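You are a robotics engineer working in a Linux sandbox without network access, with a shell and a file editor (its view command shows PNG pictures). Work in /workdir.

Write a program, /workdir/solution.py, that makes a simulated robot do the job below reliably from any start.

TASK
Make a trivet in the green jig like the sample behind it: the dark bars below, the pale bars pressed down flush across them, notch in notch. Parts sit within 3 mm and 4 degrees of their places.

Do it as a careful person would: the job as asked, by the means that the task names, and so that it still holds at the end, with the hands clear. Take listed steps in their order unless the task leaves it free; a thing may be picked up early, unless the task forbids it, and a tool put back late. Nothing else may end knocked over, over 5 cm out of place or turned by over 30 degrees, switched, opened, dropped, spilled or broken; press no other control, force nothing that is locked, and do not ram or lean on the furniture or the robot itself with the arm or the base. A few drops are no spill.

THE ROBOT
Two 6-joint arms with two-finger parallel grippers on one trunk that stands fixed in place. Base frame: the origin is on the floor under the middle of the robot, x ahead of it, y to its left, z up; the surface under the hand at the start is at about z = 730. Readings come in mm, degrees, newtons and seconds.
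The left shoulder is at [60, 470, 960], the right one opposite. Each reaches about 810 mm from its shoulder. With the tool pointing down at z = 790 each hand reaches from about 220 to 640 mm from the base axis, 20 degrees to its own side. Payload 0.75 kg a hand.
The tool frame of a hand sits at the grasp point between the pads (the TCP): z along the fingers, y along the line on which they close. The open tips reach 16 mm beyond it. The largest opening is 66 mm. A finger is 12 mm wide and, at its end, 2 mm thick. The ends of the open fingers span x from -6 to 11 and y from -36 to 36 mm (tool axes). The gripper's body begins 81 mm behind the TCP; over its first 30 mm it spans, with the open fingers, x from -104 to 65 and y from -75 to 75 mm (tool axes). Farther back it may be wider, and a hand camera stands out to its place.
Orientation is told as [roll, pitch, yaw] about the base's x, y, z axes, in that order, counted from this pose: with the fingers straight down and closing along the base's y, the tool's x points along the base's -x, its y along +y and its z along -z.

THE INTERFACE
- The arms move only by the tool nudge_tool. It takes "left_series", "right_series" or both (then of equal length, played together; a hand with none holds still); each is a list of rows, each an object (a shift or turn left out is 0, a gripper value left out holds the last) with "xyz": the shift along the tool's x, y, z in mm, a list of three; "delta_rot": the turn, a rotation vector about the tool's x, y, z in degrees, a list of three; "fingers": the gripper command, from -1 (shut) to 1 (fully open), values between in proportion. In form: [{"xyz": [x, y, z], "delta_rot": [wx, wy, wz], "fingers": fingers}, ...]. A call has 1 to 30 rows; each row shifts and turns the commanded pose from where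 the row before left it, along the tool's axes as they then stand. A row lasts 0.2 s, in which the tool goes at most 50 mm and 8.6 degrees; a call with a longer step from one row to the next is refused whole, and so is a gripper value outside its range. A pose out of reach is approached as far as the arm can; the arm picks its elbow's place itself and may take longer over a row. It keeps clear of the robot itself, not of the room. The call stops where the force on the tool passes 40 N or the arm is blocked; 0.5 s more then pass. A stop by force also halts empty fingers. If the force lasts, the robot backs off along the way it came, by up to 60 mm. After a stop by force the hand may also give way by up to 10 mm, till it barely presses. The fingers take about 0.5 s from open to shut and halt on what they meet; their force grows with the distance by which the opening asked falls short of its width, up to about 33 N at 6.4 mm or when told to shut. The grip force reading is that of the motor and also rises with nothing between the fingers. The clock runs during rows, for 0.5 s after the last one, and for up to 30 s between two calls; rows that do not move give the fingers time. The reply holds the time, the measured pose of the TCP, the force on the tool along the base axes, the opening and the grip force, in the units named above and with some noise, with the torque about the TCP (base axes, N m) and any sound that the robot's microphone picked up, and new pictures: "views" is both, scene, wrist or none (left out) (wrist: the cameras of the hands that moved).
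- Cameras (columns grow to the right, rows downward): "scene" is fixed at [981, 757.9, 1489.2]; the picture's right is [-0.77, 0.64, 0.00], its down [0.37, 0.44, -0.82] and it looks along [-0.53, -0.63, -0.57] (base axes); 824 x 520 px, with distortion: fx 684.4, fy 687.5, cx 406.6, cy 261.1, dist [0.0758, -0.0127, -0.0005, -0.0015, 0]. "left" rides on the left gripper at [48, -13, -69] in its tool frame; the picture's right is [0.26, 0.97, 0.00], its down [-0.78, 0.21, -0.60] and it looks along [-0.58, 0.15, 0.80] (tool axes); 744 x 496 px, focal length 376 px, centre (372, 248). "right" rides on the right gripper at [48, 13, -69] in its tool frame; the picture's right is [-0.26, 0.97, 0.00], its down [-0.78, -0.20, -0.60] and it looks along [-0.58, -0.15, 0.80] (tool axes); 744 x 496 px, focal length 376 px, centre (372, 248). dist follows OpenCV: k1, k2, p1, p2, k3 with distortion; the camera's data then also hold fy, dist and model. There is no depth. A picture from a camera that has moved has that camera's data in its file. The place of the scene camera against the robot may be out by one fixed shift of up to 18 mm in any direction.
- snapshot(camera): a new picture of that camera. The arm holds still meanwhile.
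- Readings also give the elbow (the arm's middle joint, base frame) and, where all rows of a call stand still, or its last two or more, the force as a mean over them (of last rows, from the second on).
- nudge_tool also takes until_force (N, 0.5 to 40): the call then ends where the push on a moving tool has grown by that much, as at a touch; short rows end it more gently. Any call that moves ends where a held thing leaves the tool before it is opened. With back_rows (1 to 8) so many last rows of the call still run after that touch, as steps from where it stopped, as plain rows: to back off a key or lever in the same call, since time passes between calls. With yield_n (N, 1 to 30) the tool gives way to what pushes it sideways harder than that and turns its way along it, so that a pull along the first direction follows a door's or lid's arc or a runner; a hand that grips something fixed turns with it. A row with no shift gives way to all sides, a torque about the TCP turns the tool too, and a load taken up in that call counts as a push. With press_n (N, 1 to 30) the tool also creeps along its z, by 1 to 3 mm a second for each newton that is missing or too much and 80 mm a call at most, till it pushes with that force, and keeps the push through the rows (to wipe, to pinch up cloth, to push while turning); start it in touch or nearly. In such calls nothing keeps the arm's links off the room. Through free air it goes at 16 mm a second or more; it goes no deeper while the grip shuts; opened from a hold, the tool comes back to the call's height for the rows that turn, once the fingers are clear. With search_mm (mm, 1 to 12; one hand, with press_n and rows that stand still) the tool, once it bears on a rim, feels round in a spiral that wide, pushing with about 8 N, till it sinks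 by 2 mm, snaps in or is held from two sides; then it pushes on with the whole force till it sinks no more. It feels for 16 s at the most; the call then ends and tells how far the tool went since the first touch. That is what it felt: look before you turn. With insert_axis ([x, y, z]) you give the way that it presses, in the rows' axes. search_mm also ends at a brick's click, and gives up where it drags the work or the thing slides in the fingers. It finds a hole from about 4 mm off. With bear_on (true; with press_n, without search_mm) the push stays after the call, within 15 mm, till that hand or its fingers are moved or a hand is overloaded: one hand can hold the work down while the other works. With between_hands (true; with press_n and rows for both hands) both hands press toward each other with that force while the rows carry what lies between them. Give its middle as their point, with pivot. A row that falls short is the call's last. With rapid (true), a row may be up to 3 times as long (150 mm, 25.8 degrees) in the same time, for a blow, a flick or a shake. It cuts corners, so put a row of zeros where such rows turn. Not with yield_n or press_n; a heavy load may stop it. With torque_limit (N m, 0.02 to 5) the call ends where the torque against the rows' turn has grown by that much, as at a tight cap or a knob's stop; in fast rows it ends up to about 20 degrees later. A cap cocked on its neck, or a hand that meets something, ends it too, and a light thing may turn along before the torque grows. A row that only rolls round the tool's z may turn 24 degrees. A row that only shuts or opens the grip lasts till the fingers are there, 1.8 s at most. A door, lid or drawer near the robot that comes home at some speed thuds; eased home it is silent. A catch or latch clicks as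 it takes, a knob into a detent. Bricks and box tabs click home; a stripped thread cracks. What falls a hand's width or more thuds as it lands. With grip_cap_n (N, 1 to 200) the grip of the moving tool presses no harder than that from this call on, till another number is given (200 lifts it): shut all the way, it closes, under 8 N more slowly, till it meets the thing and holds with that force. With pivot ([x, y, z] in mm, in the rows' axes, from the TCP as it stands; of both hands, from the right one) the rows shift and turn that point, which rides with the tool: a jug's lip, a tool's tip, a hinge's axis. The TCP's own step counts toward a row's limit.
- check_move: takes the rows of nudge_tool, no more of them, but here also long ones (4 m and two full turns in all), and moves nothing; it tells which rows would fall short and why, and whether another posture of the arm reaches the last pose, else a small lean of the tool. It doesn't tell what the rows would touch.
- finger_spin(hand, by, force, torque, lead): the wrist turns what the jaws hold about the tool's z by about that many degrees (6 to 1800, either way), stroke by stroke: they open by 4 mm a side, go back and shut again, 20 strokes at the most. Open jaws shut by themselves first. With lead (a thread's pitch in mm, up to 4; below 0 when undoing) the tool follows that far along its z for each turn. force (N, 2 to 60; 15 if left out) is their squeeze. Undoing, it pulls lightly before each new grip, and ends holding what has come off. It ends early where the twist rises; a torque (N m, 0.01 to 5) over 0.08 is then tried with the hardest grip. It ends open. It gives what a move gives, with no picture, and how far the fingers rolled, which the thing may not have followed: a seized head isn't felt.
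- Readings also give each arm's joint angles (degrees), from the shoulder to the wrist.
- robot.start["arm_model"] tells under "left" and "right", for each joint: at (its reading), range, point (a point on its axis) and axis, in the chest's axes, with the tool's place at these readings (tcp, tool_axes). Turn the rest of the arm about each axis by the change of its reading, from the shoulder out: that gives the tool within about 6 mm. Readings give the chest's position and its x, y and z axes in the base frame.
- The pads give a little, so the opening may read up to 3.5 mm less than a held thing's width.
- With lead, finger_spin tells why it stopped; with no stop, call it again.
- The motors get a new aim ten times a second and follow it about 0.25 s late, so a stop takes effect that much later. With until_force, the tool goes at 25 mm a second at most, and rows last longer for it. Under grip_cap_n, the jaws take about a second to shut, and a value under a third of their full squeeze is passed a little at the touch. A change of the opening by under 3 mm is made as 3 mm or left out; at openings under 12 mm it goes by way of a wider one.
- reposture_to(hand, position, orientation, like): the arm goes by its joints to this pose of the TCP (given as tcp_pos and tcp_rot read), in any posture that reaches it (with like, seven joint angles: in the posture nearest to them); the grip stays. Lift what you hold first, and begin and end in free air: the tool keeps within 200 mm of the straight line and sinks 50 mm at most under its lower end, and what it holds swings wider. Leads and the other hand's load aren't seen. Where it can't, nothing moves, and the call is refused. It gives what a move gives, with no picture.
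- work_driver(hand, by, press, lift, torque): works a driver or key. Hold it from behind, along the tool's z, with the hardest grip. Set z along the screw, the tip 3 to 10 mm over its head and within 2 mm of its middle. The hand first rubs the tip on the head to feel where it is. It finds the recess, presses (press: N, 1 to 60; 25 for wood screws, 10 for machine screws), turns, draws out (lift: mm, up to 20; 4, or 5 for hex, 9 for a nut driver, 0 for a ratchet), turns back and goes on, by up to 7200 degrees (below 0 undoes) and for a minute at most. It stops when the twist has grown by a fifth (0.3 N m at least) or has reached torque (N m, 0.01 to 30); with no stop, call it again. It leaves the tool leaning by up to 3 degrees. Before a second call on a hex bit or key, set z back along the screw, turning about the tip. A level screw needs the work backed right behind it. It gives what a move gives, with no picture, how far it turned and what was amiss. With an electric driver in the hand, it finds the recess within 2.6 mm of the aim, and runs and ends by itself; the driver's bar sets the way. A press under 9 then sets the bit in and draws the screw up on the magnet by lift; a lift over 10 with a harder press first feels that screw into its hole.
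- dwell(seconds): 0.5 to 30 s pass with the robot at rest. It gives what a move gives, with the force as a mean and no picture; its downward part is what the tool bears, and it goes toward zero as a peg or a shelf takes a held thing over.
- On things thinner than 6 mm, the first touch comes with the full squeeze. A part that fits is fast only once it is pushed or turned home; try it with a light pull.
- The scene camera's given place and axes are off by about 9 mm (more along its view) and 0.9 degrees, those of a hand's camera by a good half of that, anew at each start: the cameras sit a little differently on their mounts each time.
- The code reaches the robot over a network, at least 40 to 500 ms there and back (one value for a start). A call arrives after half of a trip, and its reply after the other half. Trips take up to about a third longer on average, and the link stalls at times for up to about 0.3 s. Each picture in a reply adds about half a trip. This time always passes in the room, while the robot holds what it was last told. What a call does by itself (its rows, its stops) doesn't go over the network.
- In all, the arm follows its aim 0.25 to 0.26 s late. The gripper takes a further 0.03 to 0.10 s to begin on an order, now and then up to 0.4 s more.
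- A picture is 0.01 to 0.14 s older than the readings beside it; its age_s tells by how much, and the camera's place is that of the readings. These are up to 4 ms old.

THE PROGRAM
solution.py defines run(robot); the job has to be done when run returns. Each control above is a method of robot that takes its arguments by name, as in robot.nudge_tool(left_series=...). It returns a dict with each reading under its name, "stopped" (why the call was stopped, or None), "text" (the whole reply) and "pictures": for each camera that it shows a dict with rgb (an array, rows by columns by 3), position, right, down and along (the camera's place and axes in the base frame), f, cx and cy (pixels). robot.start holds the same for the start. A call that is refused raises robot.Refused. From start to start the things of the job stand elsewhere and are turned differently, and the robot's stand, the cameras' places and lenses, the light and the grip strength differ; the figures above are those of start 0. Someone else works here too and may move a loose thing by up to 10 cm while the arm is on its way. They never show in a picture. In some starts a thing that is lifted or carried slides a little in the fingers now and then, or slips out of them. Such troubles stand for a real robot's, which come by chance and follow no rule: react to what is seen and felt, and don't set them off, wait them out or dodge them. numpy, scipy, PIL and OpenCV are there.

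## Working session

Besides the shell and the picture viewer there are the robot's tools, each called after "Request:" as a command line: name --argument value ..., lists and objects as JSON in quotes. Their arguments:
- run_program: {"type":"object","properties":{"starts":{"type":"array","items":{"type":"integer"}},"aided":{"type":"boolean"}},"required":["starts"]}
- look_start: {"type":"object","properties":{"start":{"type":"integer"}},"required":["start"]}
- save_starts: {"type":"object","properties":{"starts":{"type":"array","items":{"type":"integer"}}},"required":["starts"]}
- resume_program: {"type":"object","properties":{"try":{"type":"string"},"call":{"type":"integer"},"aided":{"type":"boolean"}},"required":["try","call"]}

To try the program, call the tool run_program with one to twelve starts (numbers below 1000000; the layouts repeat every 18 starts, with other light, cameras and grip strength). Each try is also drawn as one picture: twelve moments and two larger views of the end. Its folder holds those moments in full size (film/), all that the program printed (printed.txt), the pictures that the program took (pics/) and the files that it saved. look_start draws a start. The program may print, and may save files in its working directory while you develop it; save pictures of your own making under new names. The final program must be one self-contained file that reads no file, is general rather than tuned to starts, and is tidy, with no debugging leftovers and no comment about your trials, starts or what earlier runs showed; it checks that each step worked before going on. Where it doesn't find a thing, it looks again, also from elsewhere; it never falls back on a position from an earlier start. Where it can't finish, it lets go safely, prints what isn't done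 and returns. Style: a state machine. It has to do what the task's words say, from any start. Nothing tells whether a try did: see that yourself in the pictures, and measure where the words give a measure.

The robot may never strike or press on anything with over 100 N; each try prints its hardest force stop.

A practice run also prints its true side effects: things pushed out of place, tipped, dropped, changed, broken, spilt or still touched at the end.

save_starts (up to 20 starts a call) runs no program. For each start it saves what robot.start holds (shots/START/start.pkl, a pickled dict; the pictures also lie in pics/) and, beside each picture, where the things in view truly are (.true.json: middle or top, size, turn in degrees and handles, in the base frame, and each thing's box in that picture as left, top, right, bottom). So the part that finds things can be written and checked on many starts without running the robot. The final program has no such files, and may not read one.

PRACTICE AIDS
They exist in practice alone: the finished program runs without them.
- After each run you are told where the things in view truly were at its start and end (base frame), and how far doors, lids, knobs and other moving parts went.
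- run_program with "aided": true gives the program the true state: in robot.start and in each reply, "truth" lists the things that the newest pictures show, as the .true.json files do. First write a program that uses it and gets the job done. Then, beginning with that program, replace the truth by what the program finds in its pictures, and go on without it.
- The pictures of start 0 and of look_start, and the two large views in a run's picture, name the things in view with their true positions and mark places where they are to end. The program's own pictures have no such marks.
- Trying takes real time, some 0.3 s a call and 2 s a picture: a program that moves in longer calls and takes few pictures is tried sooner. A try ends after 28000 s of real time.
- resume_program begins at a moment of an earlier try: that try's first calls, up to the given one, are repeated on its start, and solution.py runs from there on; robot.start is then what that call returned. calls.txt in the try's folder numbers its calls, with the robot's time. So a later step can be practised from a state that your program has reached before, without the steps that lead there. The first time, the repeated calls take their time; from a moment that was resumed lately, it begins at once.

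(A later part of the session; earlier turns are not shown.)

```bash
cd /workdir; cat src/e_arm.py src/f_world.py
```

```text
# ---------------------------------------------------------------- arms

class Chain:
    """The kinematics of one arm, as its readings count."""

    JOINTS = [0, 1, 3, 4, 5, 6]

    def __init__(self, start, side):
        model, chest = start["arm_model"][side], np.array(start["chest position"]).round()
        self.home = np.array(model["at"])[self.JOINTS] * DEG
        self.limits = np.array(model["range"])[self.JOINTS] * DEG
        self.points = np.array(model["point"])[self.JOINTS] + chest
        axes = np.array(model["axis"])[self.JOINTS]
        self.axes = axes / np.linalg.norm(axes, axis=1)[:, None]
        self.tool = pose(Rotation.from_matrix(np.array(model["tool_axes"]).T).as_matrix(), model["tcp"] + chest)
        self.shoulder = self.points[1]

    def solve(self, joints):
        """The tool's pose, the Jacobian at the TCP and a point on each joint's axis."""
        rotation, shift, axes, points = np.eye(3), np.zeros(3), [], []
        for axis, point, angle in zip(self.axes, self.points, joints - self.home):
            axes.append(rotation @ axis)
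            points.append(rotation @ point + shift)
            rotation = rotation @ turn(axis * angle)
            shift = points[-1] - rotation @ point
        tool, axes, points = pose(rotation, shift) @ self.tool, np.array(axes), np.array(points)
        return tool, np.vstack([np.cross(axes, tool[:3, 3] - points).T, axes.T]), points

    def forward(self, joints):
        return self.solve(joints)[0]

    def guess(self, tool):
        """Joint angles near those of the elbow-up posture for this pose; None beyond the arm's length."""
        upper, fore = (np.linalg.norm(self.points[b] - self.points[a]) for a, b in ((1, 2), (2, 4)))

        def angles(wrist):
            x, y, z = wrist - self.shoulder
            span = np.linalg.norm([x, y, z])
            bend = np.arccos(np.clip((span ** 2 - upper ** 2 - fore ** 2) / (2 * upper * fore), -1, 1))
            return np.array([np.arctan2(y, x) * self.axes[0, 2], np.arccos(z / span) - bend / 2, bend])

        wrist = tool[:3, 3] - np.linalg.norm(self.tool[:3, 3] - self.points[4]) * tool[:3, 2]
        if np.linalg.norm(wrist - self.shoulder) > upper + fore - 1:
            return None
        joints = np.r_[self.home[:3] + angles(wrist) - angles(self.points[4]), 0, np.pi / 2, 0]
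        joints[4] = np.pi - joints[1] - joints[2]
        level = self.forward(joints)
        x, y, _ = level[:3, :3].T @ tool[:3, 0]
        joints[5] = np.arctan2(y, x) * np.sign(self.axes[5] @ self.tool[:3, 2])
        return joints

    def backward(self, tool, joints=None):
        """Joint angles for this pose, or None."""
        joints = self.guess(tool) if joints is None else joints
        for _ in range(0 if joints is None else 25):
            now, jacobian, _ = self.solve(joints)
            step = np.linalg.lstsq(jacobian, twist_between(now, tool), rcond=None)[0]
            largest = np.abs(step).max()
            joints = joints + step / max(1.0, largest / 0.3)
            if largest < 1e-5:
                joints[5] = (joints[5] + np.pi) % (2 * np.pi) - np.pi
                return joints
        return None

    def slack(self, joints):
        """The least angle left to a joint's end, a stretched elbow or a straight wrist."""
        if joints is None:
            return -np.inf
        return min((joints - self.limits[:, 0]).min(), (self.limits[:, 1] - joints).min(),
                   (joints[2] - 20 * DEG) / 2, joints[4] - 12 * DEG)


class Stopped(Exception):
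    """A move ended early."""


class Arm:
    """One arm: where its tool truly is, and moves that allow for its soft, sticking joints."""

    WOBBLE = spread(1.1, 0.2)
    FRICTION = np.array([0.13, 1.1, 0.25, 0.15, 0.15, 0.15]) * DEG
    WRIST = np.arange(6) >= 3
    STIFFNESS = np.array([43, 265, 227, 10, 37, 10]) * 1000.0

    def __init__(self, world, side):
        start, belief = world.robot.start, world.belief
        self.world, self.side = world, side
        self.chain = Chain(start, side)
        self.offsets = belief.add(Numbers(6), np.array([1, 1, 1, 3, 3, 3]) * DEG)
        self.sag = belief.add(Numbers(6), np.array([0, 0.5, 0.7, 0.7, 0.7, 0]) * DEG)
        self.wobble = belief.add(Numbers(6), self.WOBBLE)
        self.joints = self.chain.home
        self.read(start)
        mount = inverse(self.chain.forward(self.joints)) @ told_pose(start["pictures"][side])
        self.camera = belief.add(Body(mount, arm=self), spread(4.5, 0.4))
        self.aim, self.view = self.joints.copy(), None
        self.droop = np.array([0, 0.7, 0, 0, 0.2, 0]) * DEG
        self.outward = 1 if side == "left" else -1

    def read(self, reply):
        before = self.joints
        told = pose(Rotation.from_euler("xyz", reply[self.side + "_tcp_rot"], degrees=True).as_matrix()
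                    @ np.diag([-1.0, 1.0, -1.0]), reply[self.side + "_tcp_pos"])
        coarse = np.array(reply[self.side + "_joint angles"])[Chain.JOINTS] * DEG
        tool, jacobian, _ = self.chain.solve(coarse)
        noise = spread(0.12, 0.07)
        system = np.vstack([jacobian / noise[:, None], np.eye(6) / (0.035 * DEG)])
        step = np.linalg.lstsq(system, np.r_[twist_between(tool, told) / noise, np.zeros(6)], rcond=None)[0]
        self.joints = coarse + np.clip(step, -0.1 * DEG, 0.1 * DEG)
        self.opening = reply[self.side + "_grip_width"]
        keep = 0.97 * np.exp(-np.linalg.norm(self.joints - before) / (30 * DEG))
        self.wobble.value = self.wobble.value * keep
        self.world.belief.loosen(self.wobble, self.WOBBLE * np.sqrt(1 - keep ** 2), keep)

    # Where the tool is.

    def load(self, joints):
        """Each joint's lever to the hand's weight, as a share of half a metre."""
        tool, jacobian, _ = self.chain.solve(joints)
        return -(lever(-110 * tool[:3, 2]) @ jacobian)[2] / 500

    def bent(self, joints):
        return self.offsets.value + self.sag.value * self.load(joints)

    def tool_at(self, joints):
        tool = self.chain.forward(joints + self.bent(joints))
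        return nudged(raised(tool, self.world.stand.value[0]), self.wobble.value)

    @property
    def tool(self):
        return self.tool_at(self.joints)

    def joints_for(self, tool):
        """The readings at which the tool truly has this pose, or None."""
        joints = self.chain.backward(raised(nudged(tool, -self.wobble.value), -self.world.stand.value[0]))
        return None if joints is None else joints - self.bent(joints - self.offsets.value)

    def motion(self, point, size):
        """The tool's twist about `point` per error of the believed quantities."""
        tool, jacobian, _ = self.chain.solve(self.joints + self.offsets.value)
        result = np.zeros((6, size))
        result[:, self.offsets.slot] = jacobian
        result[:, self.sag.slot] = jacobian * self.load(self.joints)
        result[:, self.wobble.slot] = np.eye(6)
        result[2, self.world.stand.slot] = 1
        return lever(point - tool[:3, 3]) @ result

    def extremes(self):
        """The corners of the hand and the ends of what it holds, in the tool frame."""
        return np.vstack([HAND_CORNERS] + [carry(bar.value, bar.ends) for bar in self.world.bars if bar.arm is self])

    def fingers(self, part):
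        return [(FINGER_SOLIDS[sign][part], self.tool @ pose(place=(0, sign * self.opening / 2, 0)))
                for sign in (-1, 1)]

    def bulk(self):
        """Rough shapes of the palm and the links, which hide things from other cameras."""
        points = self.chain.solve(self.joints + self.offsets.value)[2]
        shapes = [(PALM_SOLID, self.tool)]
        for a, b in ((points[1], points[2]), (points[2], points[4])):
            rotation = Rotation.align_vectors([b - a], [[0, 0, 1]])[0].as_matrix()
            shapes.append((LINK_SOLID, pose(rotation, a)))
        return shapes

    # Moves.

    def send(self, path, opening=None, rest=1, look=False):
        """Commands the joint angles in `path`, a row each, and rests; with `look` it then takes a picture."""
        rows, last = [], self.chain.forward(self.aim)
        for joints in path:
            tool = self.chain.forward(joints)
            step = inverse(last) @ tool
            rows.append({"xyz": step[:3, 3].tolist(), "delta_rot": (turn_vector(step[:3, :3]) / DEG).tolist()})
            last = tool
        rows += [{"xyz": [0, 0, 0]} for _ in range(rest)]
        if opening is not None:
            rows[0]["fingers"] = float(2 * opening / FULL_OPENING - 1)
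        for first in range(0, len(rows), 30):
            options = {"views": "wrist"} if look and first + 30 >= len(rows) else {}
            options[self.side + "_series"] = rows[first:first + 30]
            try:
                reply = self.world.robot.nudge_tool(**options)
            except self.world.robot.Refused as refusal:
                raise Stopped(refusal)
            self.world.read(reply)
            if reply["stopped"] or "out of reach" in reply["text"]:
                self.aim = self.joints.copy()
                raise Stopped(reply["stopped"] or "out of reach")
            self.aim = [self.aim, *path[:first + 30]][-1]
        if look:
            self.view = self.world.view(self.side, reply)

    def path_to(self, aim, pace):
        """Rows from the present aim to a new one that neither dip below the two nor cut into the chest."""
        aim = np.clip(aim, self.chain.limits[:, 0] + 0.3 * DEG, self.chain.limits[:, 1] - 0.3 * DEG)
        aim[2] = max(aim[2], 16 * DEG)
        points = self.extremes()
        first, last = (carry(self.chain.forward(joints), points) for joints in (self.aim, aim))
        room = min(chest_room(first), chest_room(last), 25)
        rates = np.array([self.chain.solve(self.aim + share * (aim - self.aim))[1] @ (aim - self.aim)
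                          for share in np.linspace(0, 1, 5)])
        count = int(max(np.linalg.norm(rates[:, :3], axis=1).max() / pace,
                        np.linalg.norm(rates[:, 3:], axis=1).max() / (7 * DEG), 0.01) + 0.999)
        path = []
        for share in np.arange(1, count + 1) / count:
            joints = self.aim + share * (aim - self.aim)
            tool, jacobian, _ = self.chain.solve(joints)
            passing = carry(tool, points)
            dip = max((1 - share) * first[:, 2].min() + share * last[:, 2].min() - passing[:, 2].min(), 0)
            inside = max(room - chest_room(passing + [0, 0, dip]), 0)
            joints[1] += (dip + inside) / jacobian[2, 1]
            path.append(joints)
        return path

    def drive(self, joints, still=False, pace=34, learn=True, **options):
        """One move to these readings. Joints marked `still` keep their present aim."""
        start = self.joints
        aim = np.where(still, self.aim, joints - self.droop + np.sign(joints - start) * self.FRICTION)
        self.send(self.path_to(aim, pace), **options)
        if learn:
            slid = np.abs(self.joints - start) > 0.12 * DEG
            self.droop += np.where(still, 0, np.where(slid, 0.85, 0.5 * ~self.WRIST)) * (self.joints - joints)

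    def reading_for(self, tool):
        joints = self.joints_for(tool)
        if joints is None:
            raise Stopped("out of reach")
        return joints

    def move(self, tool, **options):
        self.drive(self.reading_for(tool), **options)

    def reaching(self, joints, point, place, free):
        """Changes the `free` joints so that as many coordinates of the tool's `point` are those of `place`."""
        joints, count = joints.copy(), len(free)
        for _ in range(4):
            tool = self.tool_at(joints)
            jacobian = lever(tool[:3, :3] @ point) @ self.chain.solve(joints)[1]
            joints[free] += np.linalg.solve(jacobian[:count, free], (place - carry(tool, point))[:count])
        return joints

    def hover(self, goal, point, height, **options):
        """Brings `point` of the tool to `height` over where it is at `goal`, with the wrist set for the goal."""
        joints = self.reading_for(goal)
        still = self.WRIST & (np.abs(joints - self.joints) < 0.3 * DEG)
        joints = np.where(still, self.joints, joints)
        self.drive(self.reaching(joints, point, carry(raised(goal, height), point), [0, 1, 2]), still, **options)

    def creep(self, point, place, **options):
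        """A fine move of `point` by the big joints. The shoulder sticks, so it is spared small steps."""
        joints = self.reaching(self.joints, point, place, [0, 1, 2])
        if -DEG < joints[1] - self.joints[1] < 0.2 * DEG:
            joints = self.reaching(self.joints, point, place, [0, 2])
        self.drive(joints, np.abs(joints - self.joints) < 0.025 * DEG, pace=10, **options)

    def push(self, joints, point, force):
        """Aims so far beyond these readings that `point` bears down with this force."""
        tool, jacobian, _ = self.chain.solve(joints + self.offsets.value)
        jacobian = lever(tool[:3, :3] @ point) @ jacobian
        bend = -force * jacobian[2] / self.STIFFNESS
        aim = joints - self.droop + bend + np.clip(bend, -self.FRICTION, self.FRICTION)
        self.send(self.path_to(aim, 8))

    def grip(self, opening):
        self.send([], opening=opening, rest=2)


def chest_room(points):
    """How far the nearest of these points is from the slab that carries the arms."""
    return np.maximum(points[:, 0] - CHEST_FRONT, points[:, 2] - CHEST_TOP).min()


# ---------------------------------------------------------------- the world as seen

class World:
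    """The arms, cameras, jig and bars, kept up to date by matching their outlines to pictures."""

    def __init__(self, robot):
        self.robot = robot
        self.belief = Belief()
        self.stand = self.belief.add(Numbers(1), [5.0])
        self.arms = {side: Arm(self, side) for side in SIDES}
        self.cameras = {side: arm.camera for side, arm in self.arms.items()}
        self.cameras["scene"] = self.belief.add(Body(told_pose(robot.start["pictures"]["scene"])), spread(16, 0.8))
        self.tints = {camera: [] for camera in self.cameras}
        self.jig = self.belief.add(Body(np.eye(4), (plate_solid(), holders_solid())), np.zeros(6))
        self.sample = self.belief.add(Body(np.eye(4), (SAMPLE_SOLID,)), np.zeros(6))
        self.sample_strength = 0.0
        self.table_points = []
        self.bars = [self.belief.add(Bar(material, length), np.zeros(6))
                     for material in (DARK, PALE) for length in LANE_LENGTHS]

    def read(self, reply):
        for arm in self.arms.values():
            arm.read(reply)

    def view(self, camera, reply):
        """A camera's picture in a reply, freed of the colour cast that its first views of the table showed."""
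        picture, tints = reply["pictures"][camera], self.tints[camera]
        view = View(camera, picture)
        if len(tints) < 5:
            tints += table_tints(view, told_pose(picture))
        if tints:
            tint = np.median(tints, 0)
            view.rgb = np.minimum(view.rgb * np.exp(tint.max() - tint), 255, dtype=np.float32)
        return view

    def overview(self):
        return self.view("scene", self.robot.snapshot(camera="scene"))

    def put(self, body, frame, deviations, arm=None):
        """Forgets where a body was and takes it to be about at `frame`."""
        body.value, body.arm, body.known = frame, arm, True
        self.belief.loosen(body, deviations, keep=0.0)

    def robot_parts(self, view):
        parts = []
        for side, arm in self.arms.items():
            parts += [(solid, frame, arm if side == view.camera else None) for solid, frame in arm.fingers(0)]
            parts += [(solid, frame, None) for solid, frame in arm.fingers(1) + arm.bulk() * (side != view.camera)]
        return parts

    def pin(self, view):
        """Notes where the camera and the arms are, so that the picture still serves after they have moved."""
        view.pinned = self.eye(view), [(solid, frame, None) for solid, frame, _ in self.robot_parts(view)]

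    def eye(self, view):
        return view.pinned[0] if view.pinned else self.cameras[view.camera].pose

    def things(self, view):
        """Everything known as (solid, pose in the camera), and what carries each of them."""
        listed = [(solid, body.pose, body) for body in [self.jig, self.sample] + self.bars if body.known
                  for solid in body.solids]
        listed += view.pinned[1] if view.pinned else self.robot_parts(view)
        eye = inverse(self.eye(view))
        return [(solid, eye @ frame) for solid, frame, _ in listed], [owner for _, _, owner in listed]

    def outline(self, view, owners=None, materials=None, spacing=5.0):
        """The expected outline of these owners, each point's owner and its pixels per believed error."""
        things, carriers = self.things(view)
        chosen = [number for number, carrier in enumerate(carriers)
                  if carrier is not None and (owners is None or carrier in owners)
                  and (materials is None or things[number][0].material in materials)]
        outline = Outline(view, things, chosen or [0], spacing)
        frame, size = self.eye(view), len(self.belief.covariance)
        own = 0 if view.pinned else self.cameras[view.camera].motion(frame[:3, 3], size)
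        local = outline.sensitivity(frame)
        jacobian = np.zeros((len(local), size))
        for number in np.unique(outline.owner):
            rows = outline.owner == number
            jacobian[rows] = local[rows] @ (carriers[number].motion(frame[:3, 3], size) - own)
        return outline, np.array(carriers, object)[outline.owner], jacobian

    def absorb(self, views, owners=None, materials=None, widest=30):
        """Corrects the belief by these pictures, with an edge search that narrows from pass to pass."""
        prior = self.belief.covariance
        unit = np.eye(len(prior))
        total, doubt, limit = np.zeros(len(prior)), prior, widest
        for _ in range(9):
            parts = []
            for view in views:
                outline, _, jacobian = self.outline(view, owners, materials)
                reach = np.clip(3 * np.sqrt(np.abs((jacobian @ doubt * jacobian).sum(1))), 3, max(limit, 3))
                offset, quality = outline.seek(reach)
                parts.append((jacobian, reach, offset, quality * outline.sharp))
            jacobian, reach, offset, quality = (np.concatenate(part) for part in zip(*parts))
            if not quality.any():
                return
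            change = np.zeros(len(prior))
            for tightness in 0.75 ** np.arange(6):
                scale = np.maximum(0.6, reach / 3 * tightness)
                weight = quality / (1 + ((offset - jacobian @ change) / scale) ** 2) / (2 * scale) ** 2
                information = jacobian.T @ (jacobian * weight[:, None])
                posterior = np.linalg.solve(unit + prior @ information, prior)
                change = posterior @ (jacobian.T @ (weight * (offset + jacobian @ total))) - total
            self.belief.correct(change)
            total += change
            if reach.max() <= 3 and np.abs(jacobian @ change).max() < 0.7:
                break
            limit = 0.65 * reach.max()
        self.belief.covariance = (posterior + posterior.T) / 2

    def agreement(self, views, body):
        """The share of a body's expected outline that meets an edge in these pictures."""
        met, expected = 0.0, 5.0
        for view in views:
            outline, owners, _ = self.outline(view, [body], spacing=2.5)
            offset, quality = outline.seek(np.maximum(outline.tolerance, 3))
            weight = np.where(outline.sharp, 1.0, 0.3) * (owners == body)
            met += weight @ ((quality > 0) & (np.abs(offset) < outline.tolerance))
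            expected += weight.sum()
        return met / expected

    def refit(self, views, bar, guesses, needed, enough, margin=0.0):
        """Fits the bar from each (pose, added doubt) till one agrees well enough; keeps the best, if good as needed.

        With a margin, a later guess has to be better by that much, and the other things in view are fitted too."""
        before, best, fitted = self.belief.saved(), 0.0, None
        for frame, deviations in guesses:
            bar.value = frame
            self.belief.loosen(bar, deviations)
            self.absorb(views, None if margin else [bar])
            agreement = self.agreement(views, bar)
            if agreement > best + margin:
                best, fitted = agreement, self.belief.saved()
            self.belief.restore(before)
            if best > enough:
                break
        if best <= needed:
            return 0.0
        self.belief.restore(fitted)
        return best

    def follow(self, view, bar, widths):
        """Takes in a picture of a bar that may have shifted, allowing it each of these widths of doubt in turn."""
        return self.refit([view], bar, [(bar.value, deviations) for deviations in widths], 0.4, 0.85, 0.08)
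```

```bash
cd /workdir; cat src/g_search.py src/h_plans.py
```

```text
# ---------------------------------------------------------------- finding things

class Plan:
    """A picture laid onto the table, as cells seen from above."""

    CELL = 2.0
    XS, YS = np.arange(100, 940, CELL), np.arange(-620, 620, CELL)

    def __init__(self, world, view):
        self.view, self.eye = view, inverse(world.eye(view))
        self.things = world.things(view)[0]

    def spots(self, height, stride=1):
        cells = np.stack(np.broadcast_arrays(self.XS[::stride, None], self.YS[::stride], TABLE_Z + height), -1)
        points = carry(self.eye, cells)
        return points[..., :2] / np.maximum(points[..., 2:], 1.0)

    def share(self, material, height):
        spots = self.spots(height)
        return likeness(self.view.colours(spots))[..., material] * self.view.shows(spots)

    def expected(self, height):
        """The material that each cell would show if there were only the known things."""
        spots = self.spots(height, 2)
        shown = self.view.shows(spots)
        materials = np.full(shown.shape, HIDDEN)
        materials[shown] = cast_rays(spots[shown], self.things)[0]
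        return np.kron(materials, np.ones((2, 2), int))

    def place(self, row, column):
        return np.array([self.XS[0], self.YS[0]]) + self.CELL * np.array([row, column])

    def rectangles(self, maps, scorer, step):
        """Turns the maps through half a turn and lists (score, place, yaw, kind) at the scores' peaks."""
        rows, columns = np.nonzero(cv2.blur(maps[0], (5, 5)) > 0.4)
        found = []
        for yaw in np.arange(0, np.pi, step) if len(rows) else ():
            axes = turn([0, 0, yaw])[:2, :2]
            turned = np.c_[rows, columns] @ axes
            low, high = turned.min(0) - 20, turned.max(0) + 20
            back = np.c_[axes, axes @ low][::-1][:, [1, 0, 2]]
            size = tuple(int(n) for n in (high - low)[::-1])
            warped = [cv2.warpAffine(m, back, size, flags=cv2.INTER_LINEAR | cv2.WARP_INVERSE_MAP) for m in maps]
            for kind, score in scorer(*warped):
                for row, column in np.argwhere((score > 0.3) & (score == cv2.dilate(score, np.ones((7, 7))))):
                    found.append((score[row, column], self.place(*axes @ (low + [row, column])), yaw, kind))
        return sorted(found, key=lambda item: -item[0])

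    def mean_over(self, cells, length, width, along=0.0, across=0.0):
        size = [int(extent / self.CELL / 2) * 2 + 1 for extent in (width, length)]
        mean = cv2.blur(cells, size, borderType=cv2.BORDER_CONSTANT)
        return np.roll(mean, (-round(along / self.CELL), -round(across / self.CELL)), (0, 1))

    def plates(self):
        def scorer(green):
            inner = self.mean_over(green, *2 * PLATE_HALF)
            yield None, inner - 2 * np.maximum(1.6 * self.mean_over(green, *2.53 * PLATE_HALF) - inner, 0)

        return self.rectangles([self.share(GREEN, PLATE_HEIGHT - 3).astype(np.float32)], scorer, 3 * DEG)

    def bars(self, material, lengths, floor=0.0):
        """Strips of the material as long as a bar, with both ends in view; above the table they may cross others."""
        expected = self.expected(floor + 9)
        ground = np.isin(expected, (TABLE, GREEN, WHITE, DARK, PALE) if floor else (TABLE, GREEN, WHITE))
        seen, unexplained = (cv2.erode(cells.astype(np.float32), np.ones((3, 3)))
                             for cells in (ground, ground & (expected != material)))
        share = sum(self.share(material, floor + height) for height in (3, 9, 15)).astype(np.float32) / 3

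        def scorer(fresh, wood, seen):
            for length in lengths:
                core = self.mean_over(wood, length - 6, 10)
                core -= 2 * np.maximum(0.4 - self.mean_over(fresh, length - 6, 10), 0)
                tips = np.minimum(*(self.mean_over(wood, 14, 10, sign * (length / 2 - 9)) for sign in (-1, 1)))
                ends = np.maximum(*(self.mean_over(1 - seen + fresh, 10, 10, sign * (length / 2 + 9))
                                    for sign in (-1, 1)))
                flanks = sum(self.mean_over(fresh, length, 6, 0, sign * 15) for sign in (-1, 1)) / 2
                yield length, core + 0.3 * (tips - 1) - 0.3 * ends - 0.5 * flanks

        return self.rectangles([share * unexplained, share * seen, seen], scorer, 2.5 * DEG)

    def lattice(self):
        """The place where dark and pale wood are most mixed, and how strongly."""
        dark, pale = (self.share(material, BAR_HEIGHT - 3) for material in (DARK, PALE))
        dark, pale = (self.mean_over(a * (1 - b), 40, 40) for a, b in ((dark, pale), (pale, dark)))
        mixed = self.mean_over(self.mean_over(np.sqrt(np.abs(dark * pale)), 150, 150), 80, 80)
        return self.place(*np.unravel_index(mixed.argmax(), mixed.shape)), mixed.max()


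def find_jig(world, view):
    """Fits the jig to the likeliest green rectangle, both ways round, and keeps the better fit."""
    belief, fits = world.belief, []
    before = belief.saved()
    for _, place, yaw, _ in Plan(world, view).plates()[:1]:
        for angle in (yaw, yaw + np.pi / 2):
            frame = flat_pose(*place, TABLE_Z + PLATE_HEIGHT, (angle + np.pi / 2) % np.pi - np.pi / 2)
            world.put(world.jig, frame, spread([60, 60, 0], [0, 0, 4]))
            world.absorb([view], [world.jig], [GREEN], 30)
            world.absorb([view], [world.jig])
            fits.append((world.agreement([view], world.jig), belief.saved()))
            belief.restore(before)
    agreement, fitted = max(fits, key=lambda fit: fit[0], default=(0, before))
    world.jig.known = agreement > 0.55
    belief.restore(fitted if world.jig.known else before)
    return world.jig.known


def find_sample(world, view):
    """Places the sample trivet, whose bars are not to be taken for loose ones."""
    place, strength = Plan(world, view).lattice()
    if strength > max(0.15, world.sample_strength):
        world.sample_strength = strength
        world.put(world.sample, flat_pose(*place, TABLE_Z), np.zeros(6))


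def wood_at_ends(world, view, bar):
    """How much of a bar's wood shows just inside and just beyond each of its ends; NaN where that is hidden."""
    things = world.things(view)[0]
    frame = inverse(world.eye(view)) @ bar.pose
    shares = np.full((2, 2), np.nan)
    for end, beyond in itertools.product((0, 1), (0, 1)):
        offsets = np.arange(4, 20, 2.5) if beyond else -np.arange(2, 12, 1.5)
        points = carry(frame, block((2 * end - 1) * (bar.length / 2 + offsets), (-3, 3), (-6, -2)))
        spots = points[:, :2] / np.maximum(points[:, 2:], 1.0)
        expected = cast_rays(spots, things)[0]
        seen = ~np.isin(expected, (bar.material, BLACK, HIDDEN)) if beyond else expected == bar.material
        spots = spots[seen & view.shows(spots)]
        if len(spots) > 5:
            shares[beyond, end] = likeness(view.colours(spots[None]))[..., bar.material].mean()
    return shares


def find_bars(world, view):
    """Looks in the picture for the bars not seen yet, which lie on the table the right way up."""
    for material in (DARK, PALE):
        missing = [bar for bar in world.bars if bar.material == material and not bar.known and bar.last_place is None]
        tried = []
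        strips = Plan(world, view).bars(material, {bar.length for bar in missing}) if missing else []
        for score, place, yaw, length in sorted(strips, key=lambda strip: -strip[0] - strip[3] / 1000):
            bar = next((bar for bar in missing if bar.length == length and not bar.known), None)
            taken = any((np.abs(carry(inverse(other.pose), [*place, 0])[:2]) < [other.length / 2, 12]).all()
                        for other in missing if other.known)
            if bar is None or taken or len(tried) > 20 or any(
                    np.linalg.norm(place - other) < 9 and kind == length for other, kind in tried):
                continue
            tried.append((place, length))
            before = world.belief.saved()
            world.put(bar, flat_pose(*place, TABLE_Z + BAR_HEIGHT / 2, yaw), spread([4, 4, 0], [0, 0, 2]))
            bar.known = not (wood_at_ends(world, view, bar)[1] > 0.85).any()
            if bar.known:
                world.absorb([view], [bar])
                inside, beyond = wood_at_ends(world, view, bar)
                bar.known = world.agreement([view], bar) > 0.65 and (inside > 0.45).all() and (beyond < 0.4).all()
            if bar.known:
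                world.table_points += list(carry(bar.pose, bar.ends)[:, :2])
            else:
                world.belief.restore(before)


def ends_fit(world, view, bar):
    """Whether the picture allows that the bar ends where it is believed to."""
    inside, beyond = wood_at_ends(world, view, bar)
    return not ((inside < 0.25).any() or (beyond > 0.7).any())


def stray_strips(world, view):
    """(bar, pose) for the likeliest place of each missing bar, be it on the table, the jig or other bars."""
    plan, found = Plan(world, view), []
    for bar in (bar for bar in world.bars if not bar.known):
        options = [(0.5, None)]
        for floor in (0, PLATE_HEIGHT, PLATE_HEIGHT + BAR_HEIGHT):
            for score, place, yaw, _ in plan.bars(bar.material, [bar.length], floor)[:20]:
                frame = flat_pose(*place, TABLE_Z + floor + BAR_HEIGHT / 2, yaw)
                line = carry(frame, np.linspace(*bar.ends, 30)) - [0, 0, BAR_HEIGHT / 2]
                if floor == 0 or distances(line, boxes(world)).min() < 8:
                    options.append((score, frame))
        found.append((bar, max(options, key=lambda option: option[0])[1]))
    return [(bar, frame) for bar, frame in found if frame is not None]


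def fit_stray(world, views, bar, frame):
    """Fits a bar that lies anyhow near `frame` to pinned pictures, first its line, then its roll; tells how well."""
    ray = frame[:3, 3] - world.eye(views[0])[:3, 3]
    guesses = [nudged(frame, np.r_[ray * height / ray[2], 0, 0, 0]) @ pose(turn([0, pitch * DEG, 0])) @ rolled(roll)
               for height in (0, 9, -9) for pitch in (0, 8, -8) for roll in (0, np.pi / 2)]
    rolling = np.r_[0, 0, 0, 12 * DEG * frame[:3, 0]][None]
    world.put(bar, frame, spread(4, 4))
    if not world.refit(views, bar, [(guess, rolling) for guess in guesses], 0.3, 0.7):
        return 0.0
    level = bar.value @ rolled(-np.arctan2(bar.value[2, 1], bar.value[2, 2]))
    world.put(bar, level, spread(2, 1.5))
    guesses = [(level @ rolled(roll * DEG), rolling) for roll in range(0, 360, 30)]
    agreement = world.refit(views, bar, guesses, 0.3, 0.92)
    return agreement * (sum(ends_fit(world, view, bar) for view in views) > len(views) / 2)


# ---------------------------------------------------------------- choosing poses

Stance = namedtuple("Stance", "cost turn")
Transfer = namedtuple("Transfer", "cost arm bar grip pick place lane spot")
Meeting = namedtuple("Meeting", "cost tool face grip")
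Gaze = namedtuple("Gaze", "row tilt")

STEEP, OBLIQUE = Gaze(-0.15, 20 * DEG), Gaze(-0.36, -15 * DEG)
LIFT = 60.0
GRASP_ROOM = 13.0
TILTS = np.array([0, 14, -14, 24, -24, 32, -32, 39]) * DEG
PICK_ROLLS = [(roll * DEG, (roll / 10) ** 2) for roll in (0, 8, -8, 15, -15, 21, -21, 27, -27)]
PLACE_ROLLS = [(roll * DEG, abs(roll) / 2 + 3 * (roll != 0)) for roll in (0, 4, -4, 8, -8, 12, -12, 16, -16)]
LEVEL = [(0.0, 0.0)]
RELAY_COST = 4.0
FINGER_POINTS = np.array([corner + share * (upper - corner) for corner, upper in zip(FINGER[:4], FINGER[4:])
                          for share in (0, 0.08, 0.16, 0.3, 0.5)])
HAND_BOXES = [(pose(place=middle), np.array(half)) for middle, half in (
    ((14, 0, -111), (44, 76, 30)), ((-67, 0, -125), (37, 24, 28)), ((3, 0, -57), (30, 52, 24)),
    ((48, 0, -69), (22, 35, 21)), ((0, 0, -9), (15, 32, 25)))]
HAND_POINTS = np.vstack([carry(frame, half * block(*[np.linspace(-1, 1, 5)] * 3)) for frame, half in HAND_BOXES])


def hand_axes(yaw, tilt):
    """Fingers down and closing across `yaw`, then swung toward the camera's side by `tilt`."""
    return turn([0, 0, yaw]) @ turn([0, tilt, 0]) @ np.diag([-1.0, 1.0, -1.0])


def vantage(arm, target, heading, distance, gaze):
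    """(cost, readings) for a clear view of `target` by the hand's camera, facing as near `heading` as it can."""
    ray = arm.camera.value[:3, :3] @ [0, gaze.row, 1]
    options = []
    for yaw, less in itertools.product(np.arange(0, 360, 20) * DEG, (0, 15 * DEG, 30 * DEG)):
        axes = hand_axes(yaw, gaze.tilt - less * np.sign(gaze.tilt))
        eye = target - distance * axes @ ray / np.linalg.norm(ray)
        tool = pose(axes, eye - axes @ arm.camera.value[:3, 3])
        joints = arm.joints_for(tool)
        if arm.chain.slack(joints) > 6 * DEG and chest_room(carry(tool, HAND_CORNERS)) > 40:
            options.append((1 - np.cos(yaw - heading) + abs(less - 5 * DEG), joints))
    return min(options, key=lambda option: option[0], default=(np.inf, None))


def seat(world, material, lane):
    """The pose of a bar in its place in the jig."""
    shift = (lane - 2) * PITCH
    if material == DARK:
        return world.jig.pose @ flat_pose(0, shift, BAR_HEIGHT / 2)
    return world.jig.pose @ flat_pose(shift, 0, BAR_HEIGHT / 2, np.pi / 2)


def free_lanes(world, bar):
    return [lane for lane, length in enumerate(LANE_LENGTHS) if length == bar.length
            and not any(other.material == bar.material and other.lane == lane for other in world.bars)]


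def is_covered(world, bar):
    """Whether a pale bar in the jig holds this one down. The short bars do not cross one another."""
    return bar.material == DARK and any(other.material == PALE and other.lane is not None
                                        and max(bar.length, other.length) > min(LANE_LENGTHS) for other in world.bars)


def misfit(world, bar, lane):
    """How far the worse end of a bar lies beside its place in the jig, and how far above it."""
    ends = carry(inverse(seat(world, bar.material, lane)) @ bar.pose, bar.ends)
    ends = ends[np.argsort(ends[:, 0])] - bar.ends
    return np.abs(ends[:, :2]).max(), ends[:, 2].max()


def grips(bar, face):
    """(cost, tool in the face's frame) for each way to hold the bar between two notches, cheapest first."""
    outer = min(1.5 * PITCH, bar.length / 2 - 8)
    options = []
    for tilt, (offset, cost) in itertools.product(TILTS, ((-PITCH / 2, 0), (PITCH / 2, 0.3), (-outer, 1.5),
                                                          (outer, 1.8))):
        clear_of_holders = abs(offset) < bar.length / 2 - 20
        depth = 11.0 if bar.material == DARK and is_upright(face) and clear_of_holders else 8.0
        axes = hand_axes(0, tilt)
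        corners = FINGER @ axes.T
        corners[:, 2] -= corners[:, 2].min() + depth
        tips, roots = corners[:4], corners[4:]
        at_top = tips + (roots - tips) * np.clip(tips[:, 2:] / (tips[:, 2:] - roots[:, 2:]), 0, 1)
        extent = np.r_[tips[:, 0], at_top[:, 0]]
        place = corners[0] - axes @ FINGER[0] + [offset - (extent.min() + extent.max()) / 2, 0, section(face)[1] / 2]
        options.append((cost + (tilt / ((22 if tilt > 0 else 17) * DEG)) ** 2, pose(axes, place)))
    return sorted(options, key=lambda option: option[0])


def swung(held, angle):
    """A pose in the tool frame after it has pivoted between the pads."""
    pad = pose(place=FINGERTIP - [0, 0, 5])
    return pad @ pose(turn([0, angle, 0])) @ inverse(pad) @ held


def pitch_in_hand(face):
    """The angle by which a face frame, given in the tool frame, is off square to the fingers."""
    return np.arctan2(-face[0, 2], -face[2, 2])


def boxes(world, skip=None):
    """(pose, half sizes) of the things on the table."""
    listed = [(raised(world.jig.pose, -PLATE_HEIGHT / 2), np.r_[PLATE_HALF, PLATE_HEIGHT / 2])]
    listed += [(world.jig.pose @ flat_pose(sign * (length / 2 - 1), (lane - 2) * PITCH, 0),
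                np.array([6.6, 11.5, HOLDER_HEIGHT])) for lane, length in enumerate(LANE_LENGTHS) for sign in (-1, 1)]
    listed += [(bar.pose, np.array([bar.length, BAR_WIDTH, BAR_HEIGHT]) / 2)
               for bar in world.bars if bar.known and bar.arm is None and bar is not skip]
    if world.sample.known:
        listed += [(world.sample.pose @ flat_pose(0, 0, 0, yaw), np.array([125, 85, BAR_HEIGHT]))
                   for yaw in (0, np.pi / 2)]
    return listed


def distances(points, things):
    """Distance from each point to the nearest box."""
    frames, halves = (np.array(part) for part in zip(*things))
    local = (points.reshape(-1, 3) - frames[:, None, :3, 3]) @ frames[:, :3, :3]
    return np.linalg.norm(np.maximum(np.abs(local) - halves[:, None], 0), axis=-1).min(0).reshape(points.shape[:-1])


def finger_room(tool, opening, things):
    points = np.vstack([(FINGER_POINTS + [0, opening / 2, 0]) * [1, sign, 1] for sign in (-1, 1)])
    return distances(carry(tool, points), things).min()


def strain(arm, tool, things):
    """A price for how near the arm comes to its limits at this pose and above it; infinite beyond them."""
    joints = arm.joints_for(tool)
    slack = arm.chain.slack(joints)
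    if slack < DEG:
        return np.inf
    slack = min(slack, arm.chain.slack(arm.joints_for(raised(tool, LIFT))))
    hand = carry(tool, HAND_CORNERS)
    room = min(chest_room(hand), chest_room(carry(arm.chain.forward(joints), HAND_CORNERS)))
    if slack < DEG or room < 6 or hand[:-1, 2].min() < TABLE_Z + 14 or distances(hand[:-1], things).min() < 8:
        return np.inf
    return max(5 - slack / DEG, 0) * 0.7 + max(14 - room, 0) * 0.3 + 0.05 * abs(joints[5])


def stance(arm, frame, grip, rolls, things, opening=None, limit=np.inf):
    """The cheapest turn of a face frame at which the arm can take this grip on it, or None."""
    best = None
    for (roll, cost), flip in itertools.product(rolls, (0, np.pi)):
        if cost >= limit:
            break
        turned = flat_pose(0, 0, 0, flip) @ rolled(roll)
        cost += strain(arm, frame @ turned @ grip, things)
        if opening and cost < limit:
            cost += 3 * max(4 - finger_room(frame @ turned @ grip, opening, things), 0)
        if cost < limit:
            best, limit = Stance(cost, turned), cost
    return best


def transfer(world, arm, bar, source, lane=None, spot=None, limit=np.inf):
    """The cheapest way for one arm to take a bar from `source` to a lane, to a spot or just up; or None."""
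    things, best = boxes(world, bar), None
    target, rolls = (spot, LEVEL) if lane is None else (seat(world, bar.material, lane), PLACE_ROLLS)
    opening = section(source)[0] + GRASP_ROOM
    for cost, grip in grips(bar, source):
        cost += 2 * sum(side == arm.side and np.allclose(grip, failed) for side, failed in bar.failed_grips)
        if target is None:
            in_the_way_of_a_second_hand = max(carry(grip, [20, 0, -100])[0] + 65, 0)
            place = Stance(in_the_way_of_a_second_hand / 10, None)
        else:
            place = stance(arm, target, grip, rolls, things, limit=limit - cost)
        pick = place and stance(arm, face_frame(source), grip, PICK_ROLLS, things, opening, limit - cost - place.cost)
        if pick:
            limit = cost + place.cost + pick.cost
            best = Transfer(limit, arm, bar, grip, pick.turn, place.turn, lane, spot)
    return best


def free_spots(world, bar, arms, height=BAR_HEIGHT):
    """Face frames on bare table for this bar, those that these arms reach best first."""
    corners = carry(world.jig.pose, block(*np.outer(PLATE_HALF, [-1, 1]), [0]))[:, :2]
    hull = ConvexHull(np.vstack([corners, *world.table_points])).equations
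    places = np.stack(np.meshgrid(np.arange(240, 620, 12), np.arange(-336, 337, 12)), -1).reshape(-1, 1, 2)
    shoulders = np.array([arm.chain.shoulder[:2] for arm in arms])
    stretch = np.linalg.norm(places - shoulders, axis=2).max(1)
    things, spots = boxes(world, bar), []
    for yaw in np.arange(0, np.pi, 15 * DEG):
        line = places + np.outer(np.linspace(-0.5, 0.5, 21) * bar.length, [np.cos(yaw), np.sin(yaw)])
        inside = -(line @ hull[:, :2].T + hull[:, 2]).max((1, 2))
        room = distances(np.concatenate([line, np.full((*line.shape[:2], 1), TABLE_Z + 9)], -1), things).min(1)
        cost = np.maximum(stretch, 540) + 4 * np.maximum(42 - room, 0) + 2 * np.maximum(290 - places[:, 0, 0], 0)
        spots += [(cost[i] + 2 * max(10 - inside[i], 0), places[i, 0], yaw)
                  for i in np.flatnonzero((inside > -10) & (room > 27))]
    chosen = []
    for _, place, yaw in sorted(spots, key=lambda spot: spot[0]):
        if all(np.linalg.norm(place - other) > 30 or abs(np.sin(yaw - angle)) > 0.4 for other, angle in chosen):
            chosen.append((place, yaw))
            yield flat_pose(*place, TABLE_Z + height / 2, yaw)


def relay(world, bar, lane, limit):
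    """The cheapest way to lay a bar where the other arm can take it on to its lane, or None."""
    best = None
    for spot in itertools.islice(free_spots(world, bar, world.arms.values()), 14):
        for giver, taker in itertools.permutations(world.arms.values()):
            first = transfer(world, giver, bar, bar.pose, spot=spot, limit=limit - RELAY_COST)
            second = first and transfer(world, taker, bar, spot, lane, limit=limit - RELAY_COST - first.cost)
            if second:
                limit = RELAY_COST + first.cost + second.cost
                best = first._replace(cost=limit)
    return best


def next_transfer(world, material):
    """The cheapest move that brings a loose bar of this material to, or toward, a free lane; or None.

    Bars that lie the wrong way up or on top of something go first."""
    def cost_of(plan):
        return plan.cost if plan else np.inf

    loose = [bar for bar in world.bars if bar.known and bar.lane is None]
    fallen = [bar for bar in loose if not is_upright(bar.pose) or bar.pose[2, 3] > TABLE_Z + BAR_HEIGHT / 2 + 2]
    best = None
    for bars in (fallen, loose):
        pairs = [(bar, lane) for bar in bars if bar.material == material and is_upright(bar.pose)
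                 for lane in free_lanes(world, bar)]
        for (bar, lane), arm in itertools.product(pairs, world.arms.values()):
            best = transfer(world, arm, bar, bar.pose, lane, limit=cost_of(best)) or best
        for bar, lane in pairs:
            if cost_of(best) > RELAY_COST + 1:
                best = relay(world, bar, lane, cost_of(best)) or best
        for bar, arm in itertools.product(() if best else fallen, world.arms.values()):
            best = transfer(world, arm, bar, bar.pose, limit=cost_of(best)) or best
        if best:
            return best
    return None


def resting_place(world, bar, face, planned):
    """(pose of the bar, pose of the tool) for laying a held bar on the table, at the planned spot if possible.

    Where the bar hangs too steeply for the hand to level it, the table is left to do the rest."""
    arm, things, held = bar.arm, boxes(world), bar.value @ face
    spots = [] if planned is None else [planned]
    spots += itertools.islice(free_spots(world, bar, [arm], section(face)[1]), 60)
    pitch, best, limit = pitch_in_hand(held), None, np.inf
    for share, (rank, spot) in itertools.product((0, 0.3, 0.6, 1), enumerate(spots)):
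        cost = 0.04 * rank + share * abs(pitch) / (5 * DEG) + 8 * (spot is not planned)
        grip = inverse(swung(held, -share * pitch))
        place = stance(arm, spot, grip, LEVEL, things, section(face)[0] + GRASP_ROOM, limit - cost)
        if place:
            best, limit = (spot @ place.turn @ inverse(face), spot @ place.turn @ grip), cost + place.cost
    if best is None:
        raise Stopped("there is no room to lay the bar down")
    return best


def meeting(world, bar, face, taker):
    """The cheapest way to pass a held bar to the other hand a quarter turn nearer to upright, or None."""
    giver, things, best = bar.arm, boxes(world), None
    for quarter, flip in itertools.product((np.pi / 2, -np.pi / 2), (0, np.pi)):
        new_face = face @ rolled(quarter) @ flat_pose(0, 0, 0, flip)
        for price, grip in grips(bar, new_face) if new_face[2, 2] > face[2, 2] + 0.5 else ():
            apart = bar.value @ new_face @ grip
            room = min(distances(carry(frame, HAND_POINTS), HAND_BOXES).min() for frame in (apart, inverse(apart)))
            price += 0.3 * max(35 - room, 0)
            for x, yaw in itertools.product((380, 440), np.arange(0, 360, 30) * DEG):
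                tool = flat_pose(x, 0, TABLE_Z + 160, yaw) @ rolled(-quarter / 2) @ inverse(bar.value @ face)
                leaning = min(-arm.outward * frame[1, 2] for arm, frame in ((giver, tool), (taker, tool @ apart)))
                cost = price + 1 - leaning
                if room > 12 and leaning > 0.4 and (best is None or cost < best.cost):
                    cost += strain(giver, tool, things) + strain(taker, tool @ apart, things)
                    cost += strain(taker, backed(tool @ apart, 80), things)
                    if cost < (best.cost if best else np.inf):
                        best = Meeting(cost, tool, new_face, grip)
    return best


def pressing_pose(world, place, first):
    """(arm, tool, point of its shut fingertips) for pressing on a place with the least lean, or None."""
    things, options = boxes(world), []
    tips = np.vstack([FINGER[:4], FINGER[:4] * [1, -1, 1]])
    for arm, lean in itertools.product(world.arms.values(), np.array([0, 10, 18, 25, 31, 37, 43]) * DEG):
        outward = np.arctan2(*(place - arm.chain.shoulder)[1::-1])
        for yaw, price in ((yaw_of(-arm.tool), 0.0), (outward, 0.5)):
            axes = hand_axes(outward, -lean) @ turn([0, 0, outward - yaw])
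            heights = tips @ axes[2]
            point = tips[heights < heights.min() + 0.5].mean(0)
            tool = pose(axes, place - axes @ point)
            cost = price + (lean / (20 * DEG)) ** 2 + 2.5 * (arm is not first) + strain(arm, tool, things)
            options.append((cost, (arm, tool, point)))
    cost, best = min(options, key=lambda option: option[0])
    return best if np.isfinite(cost) else None
```

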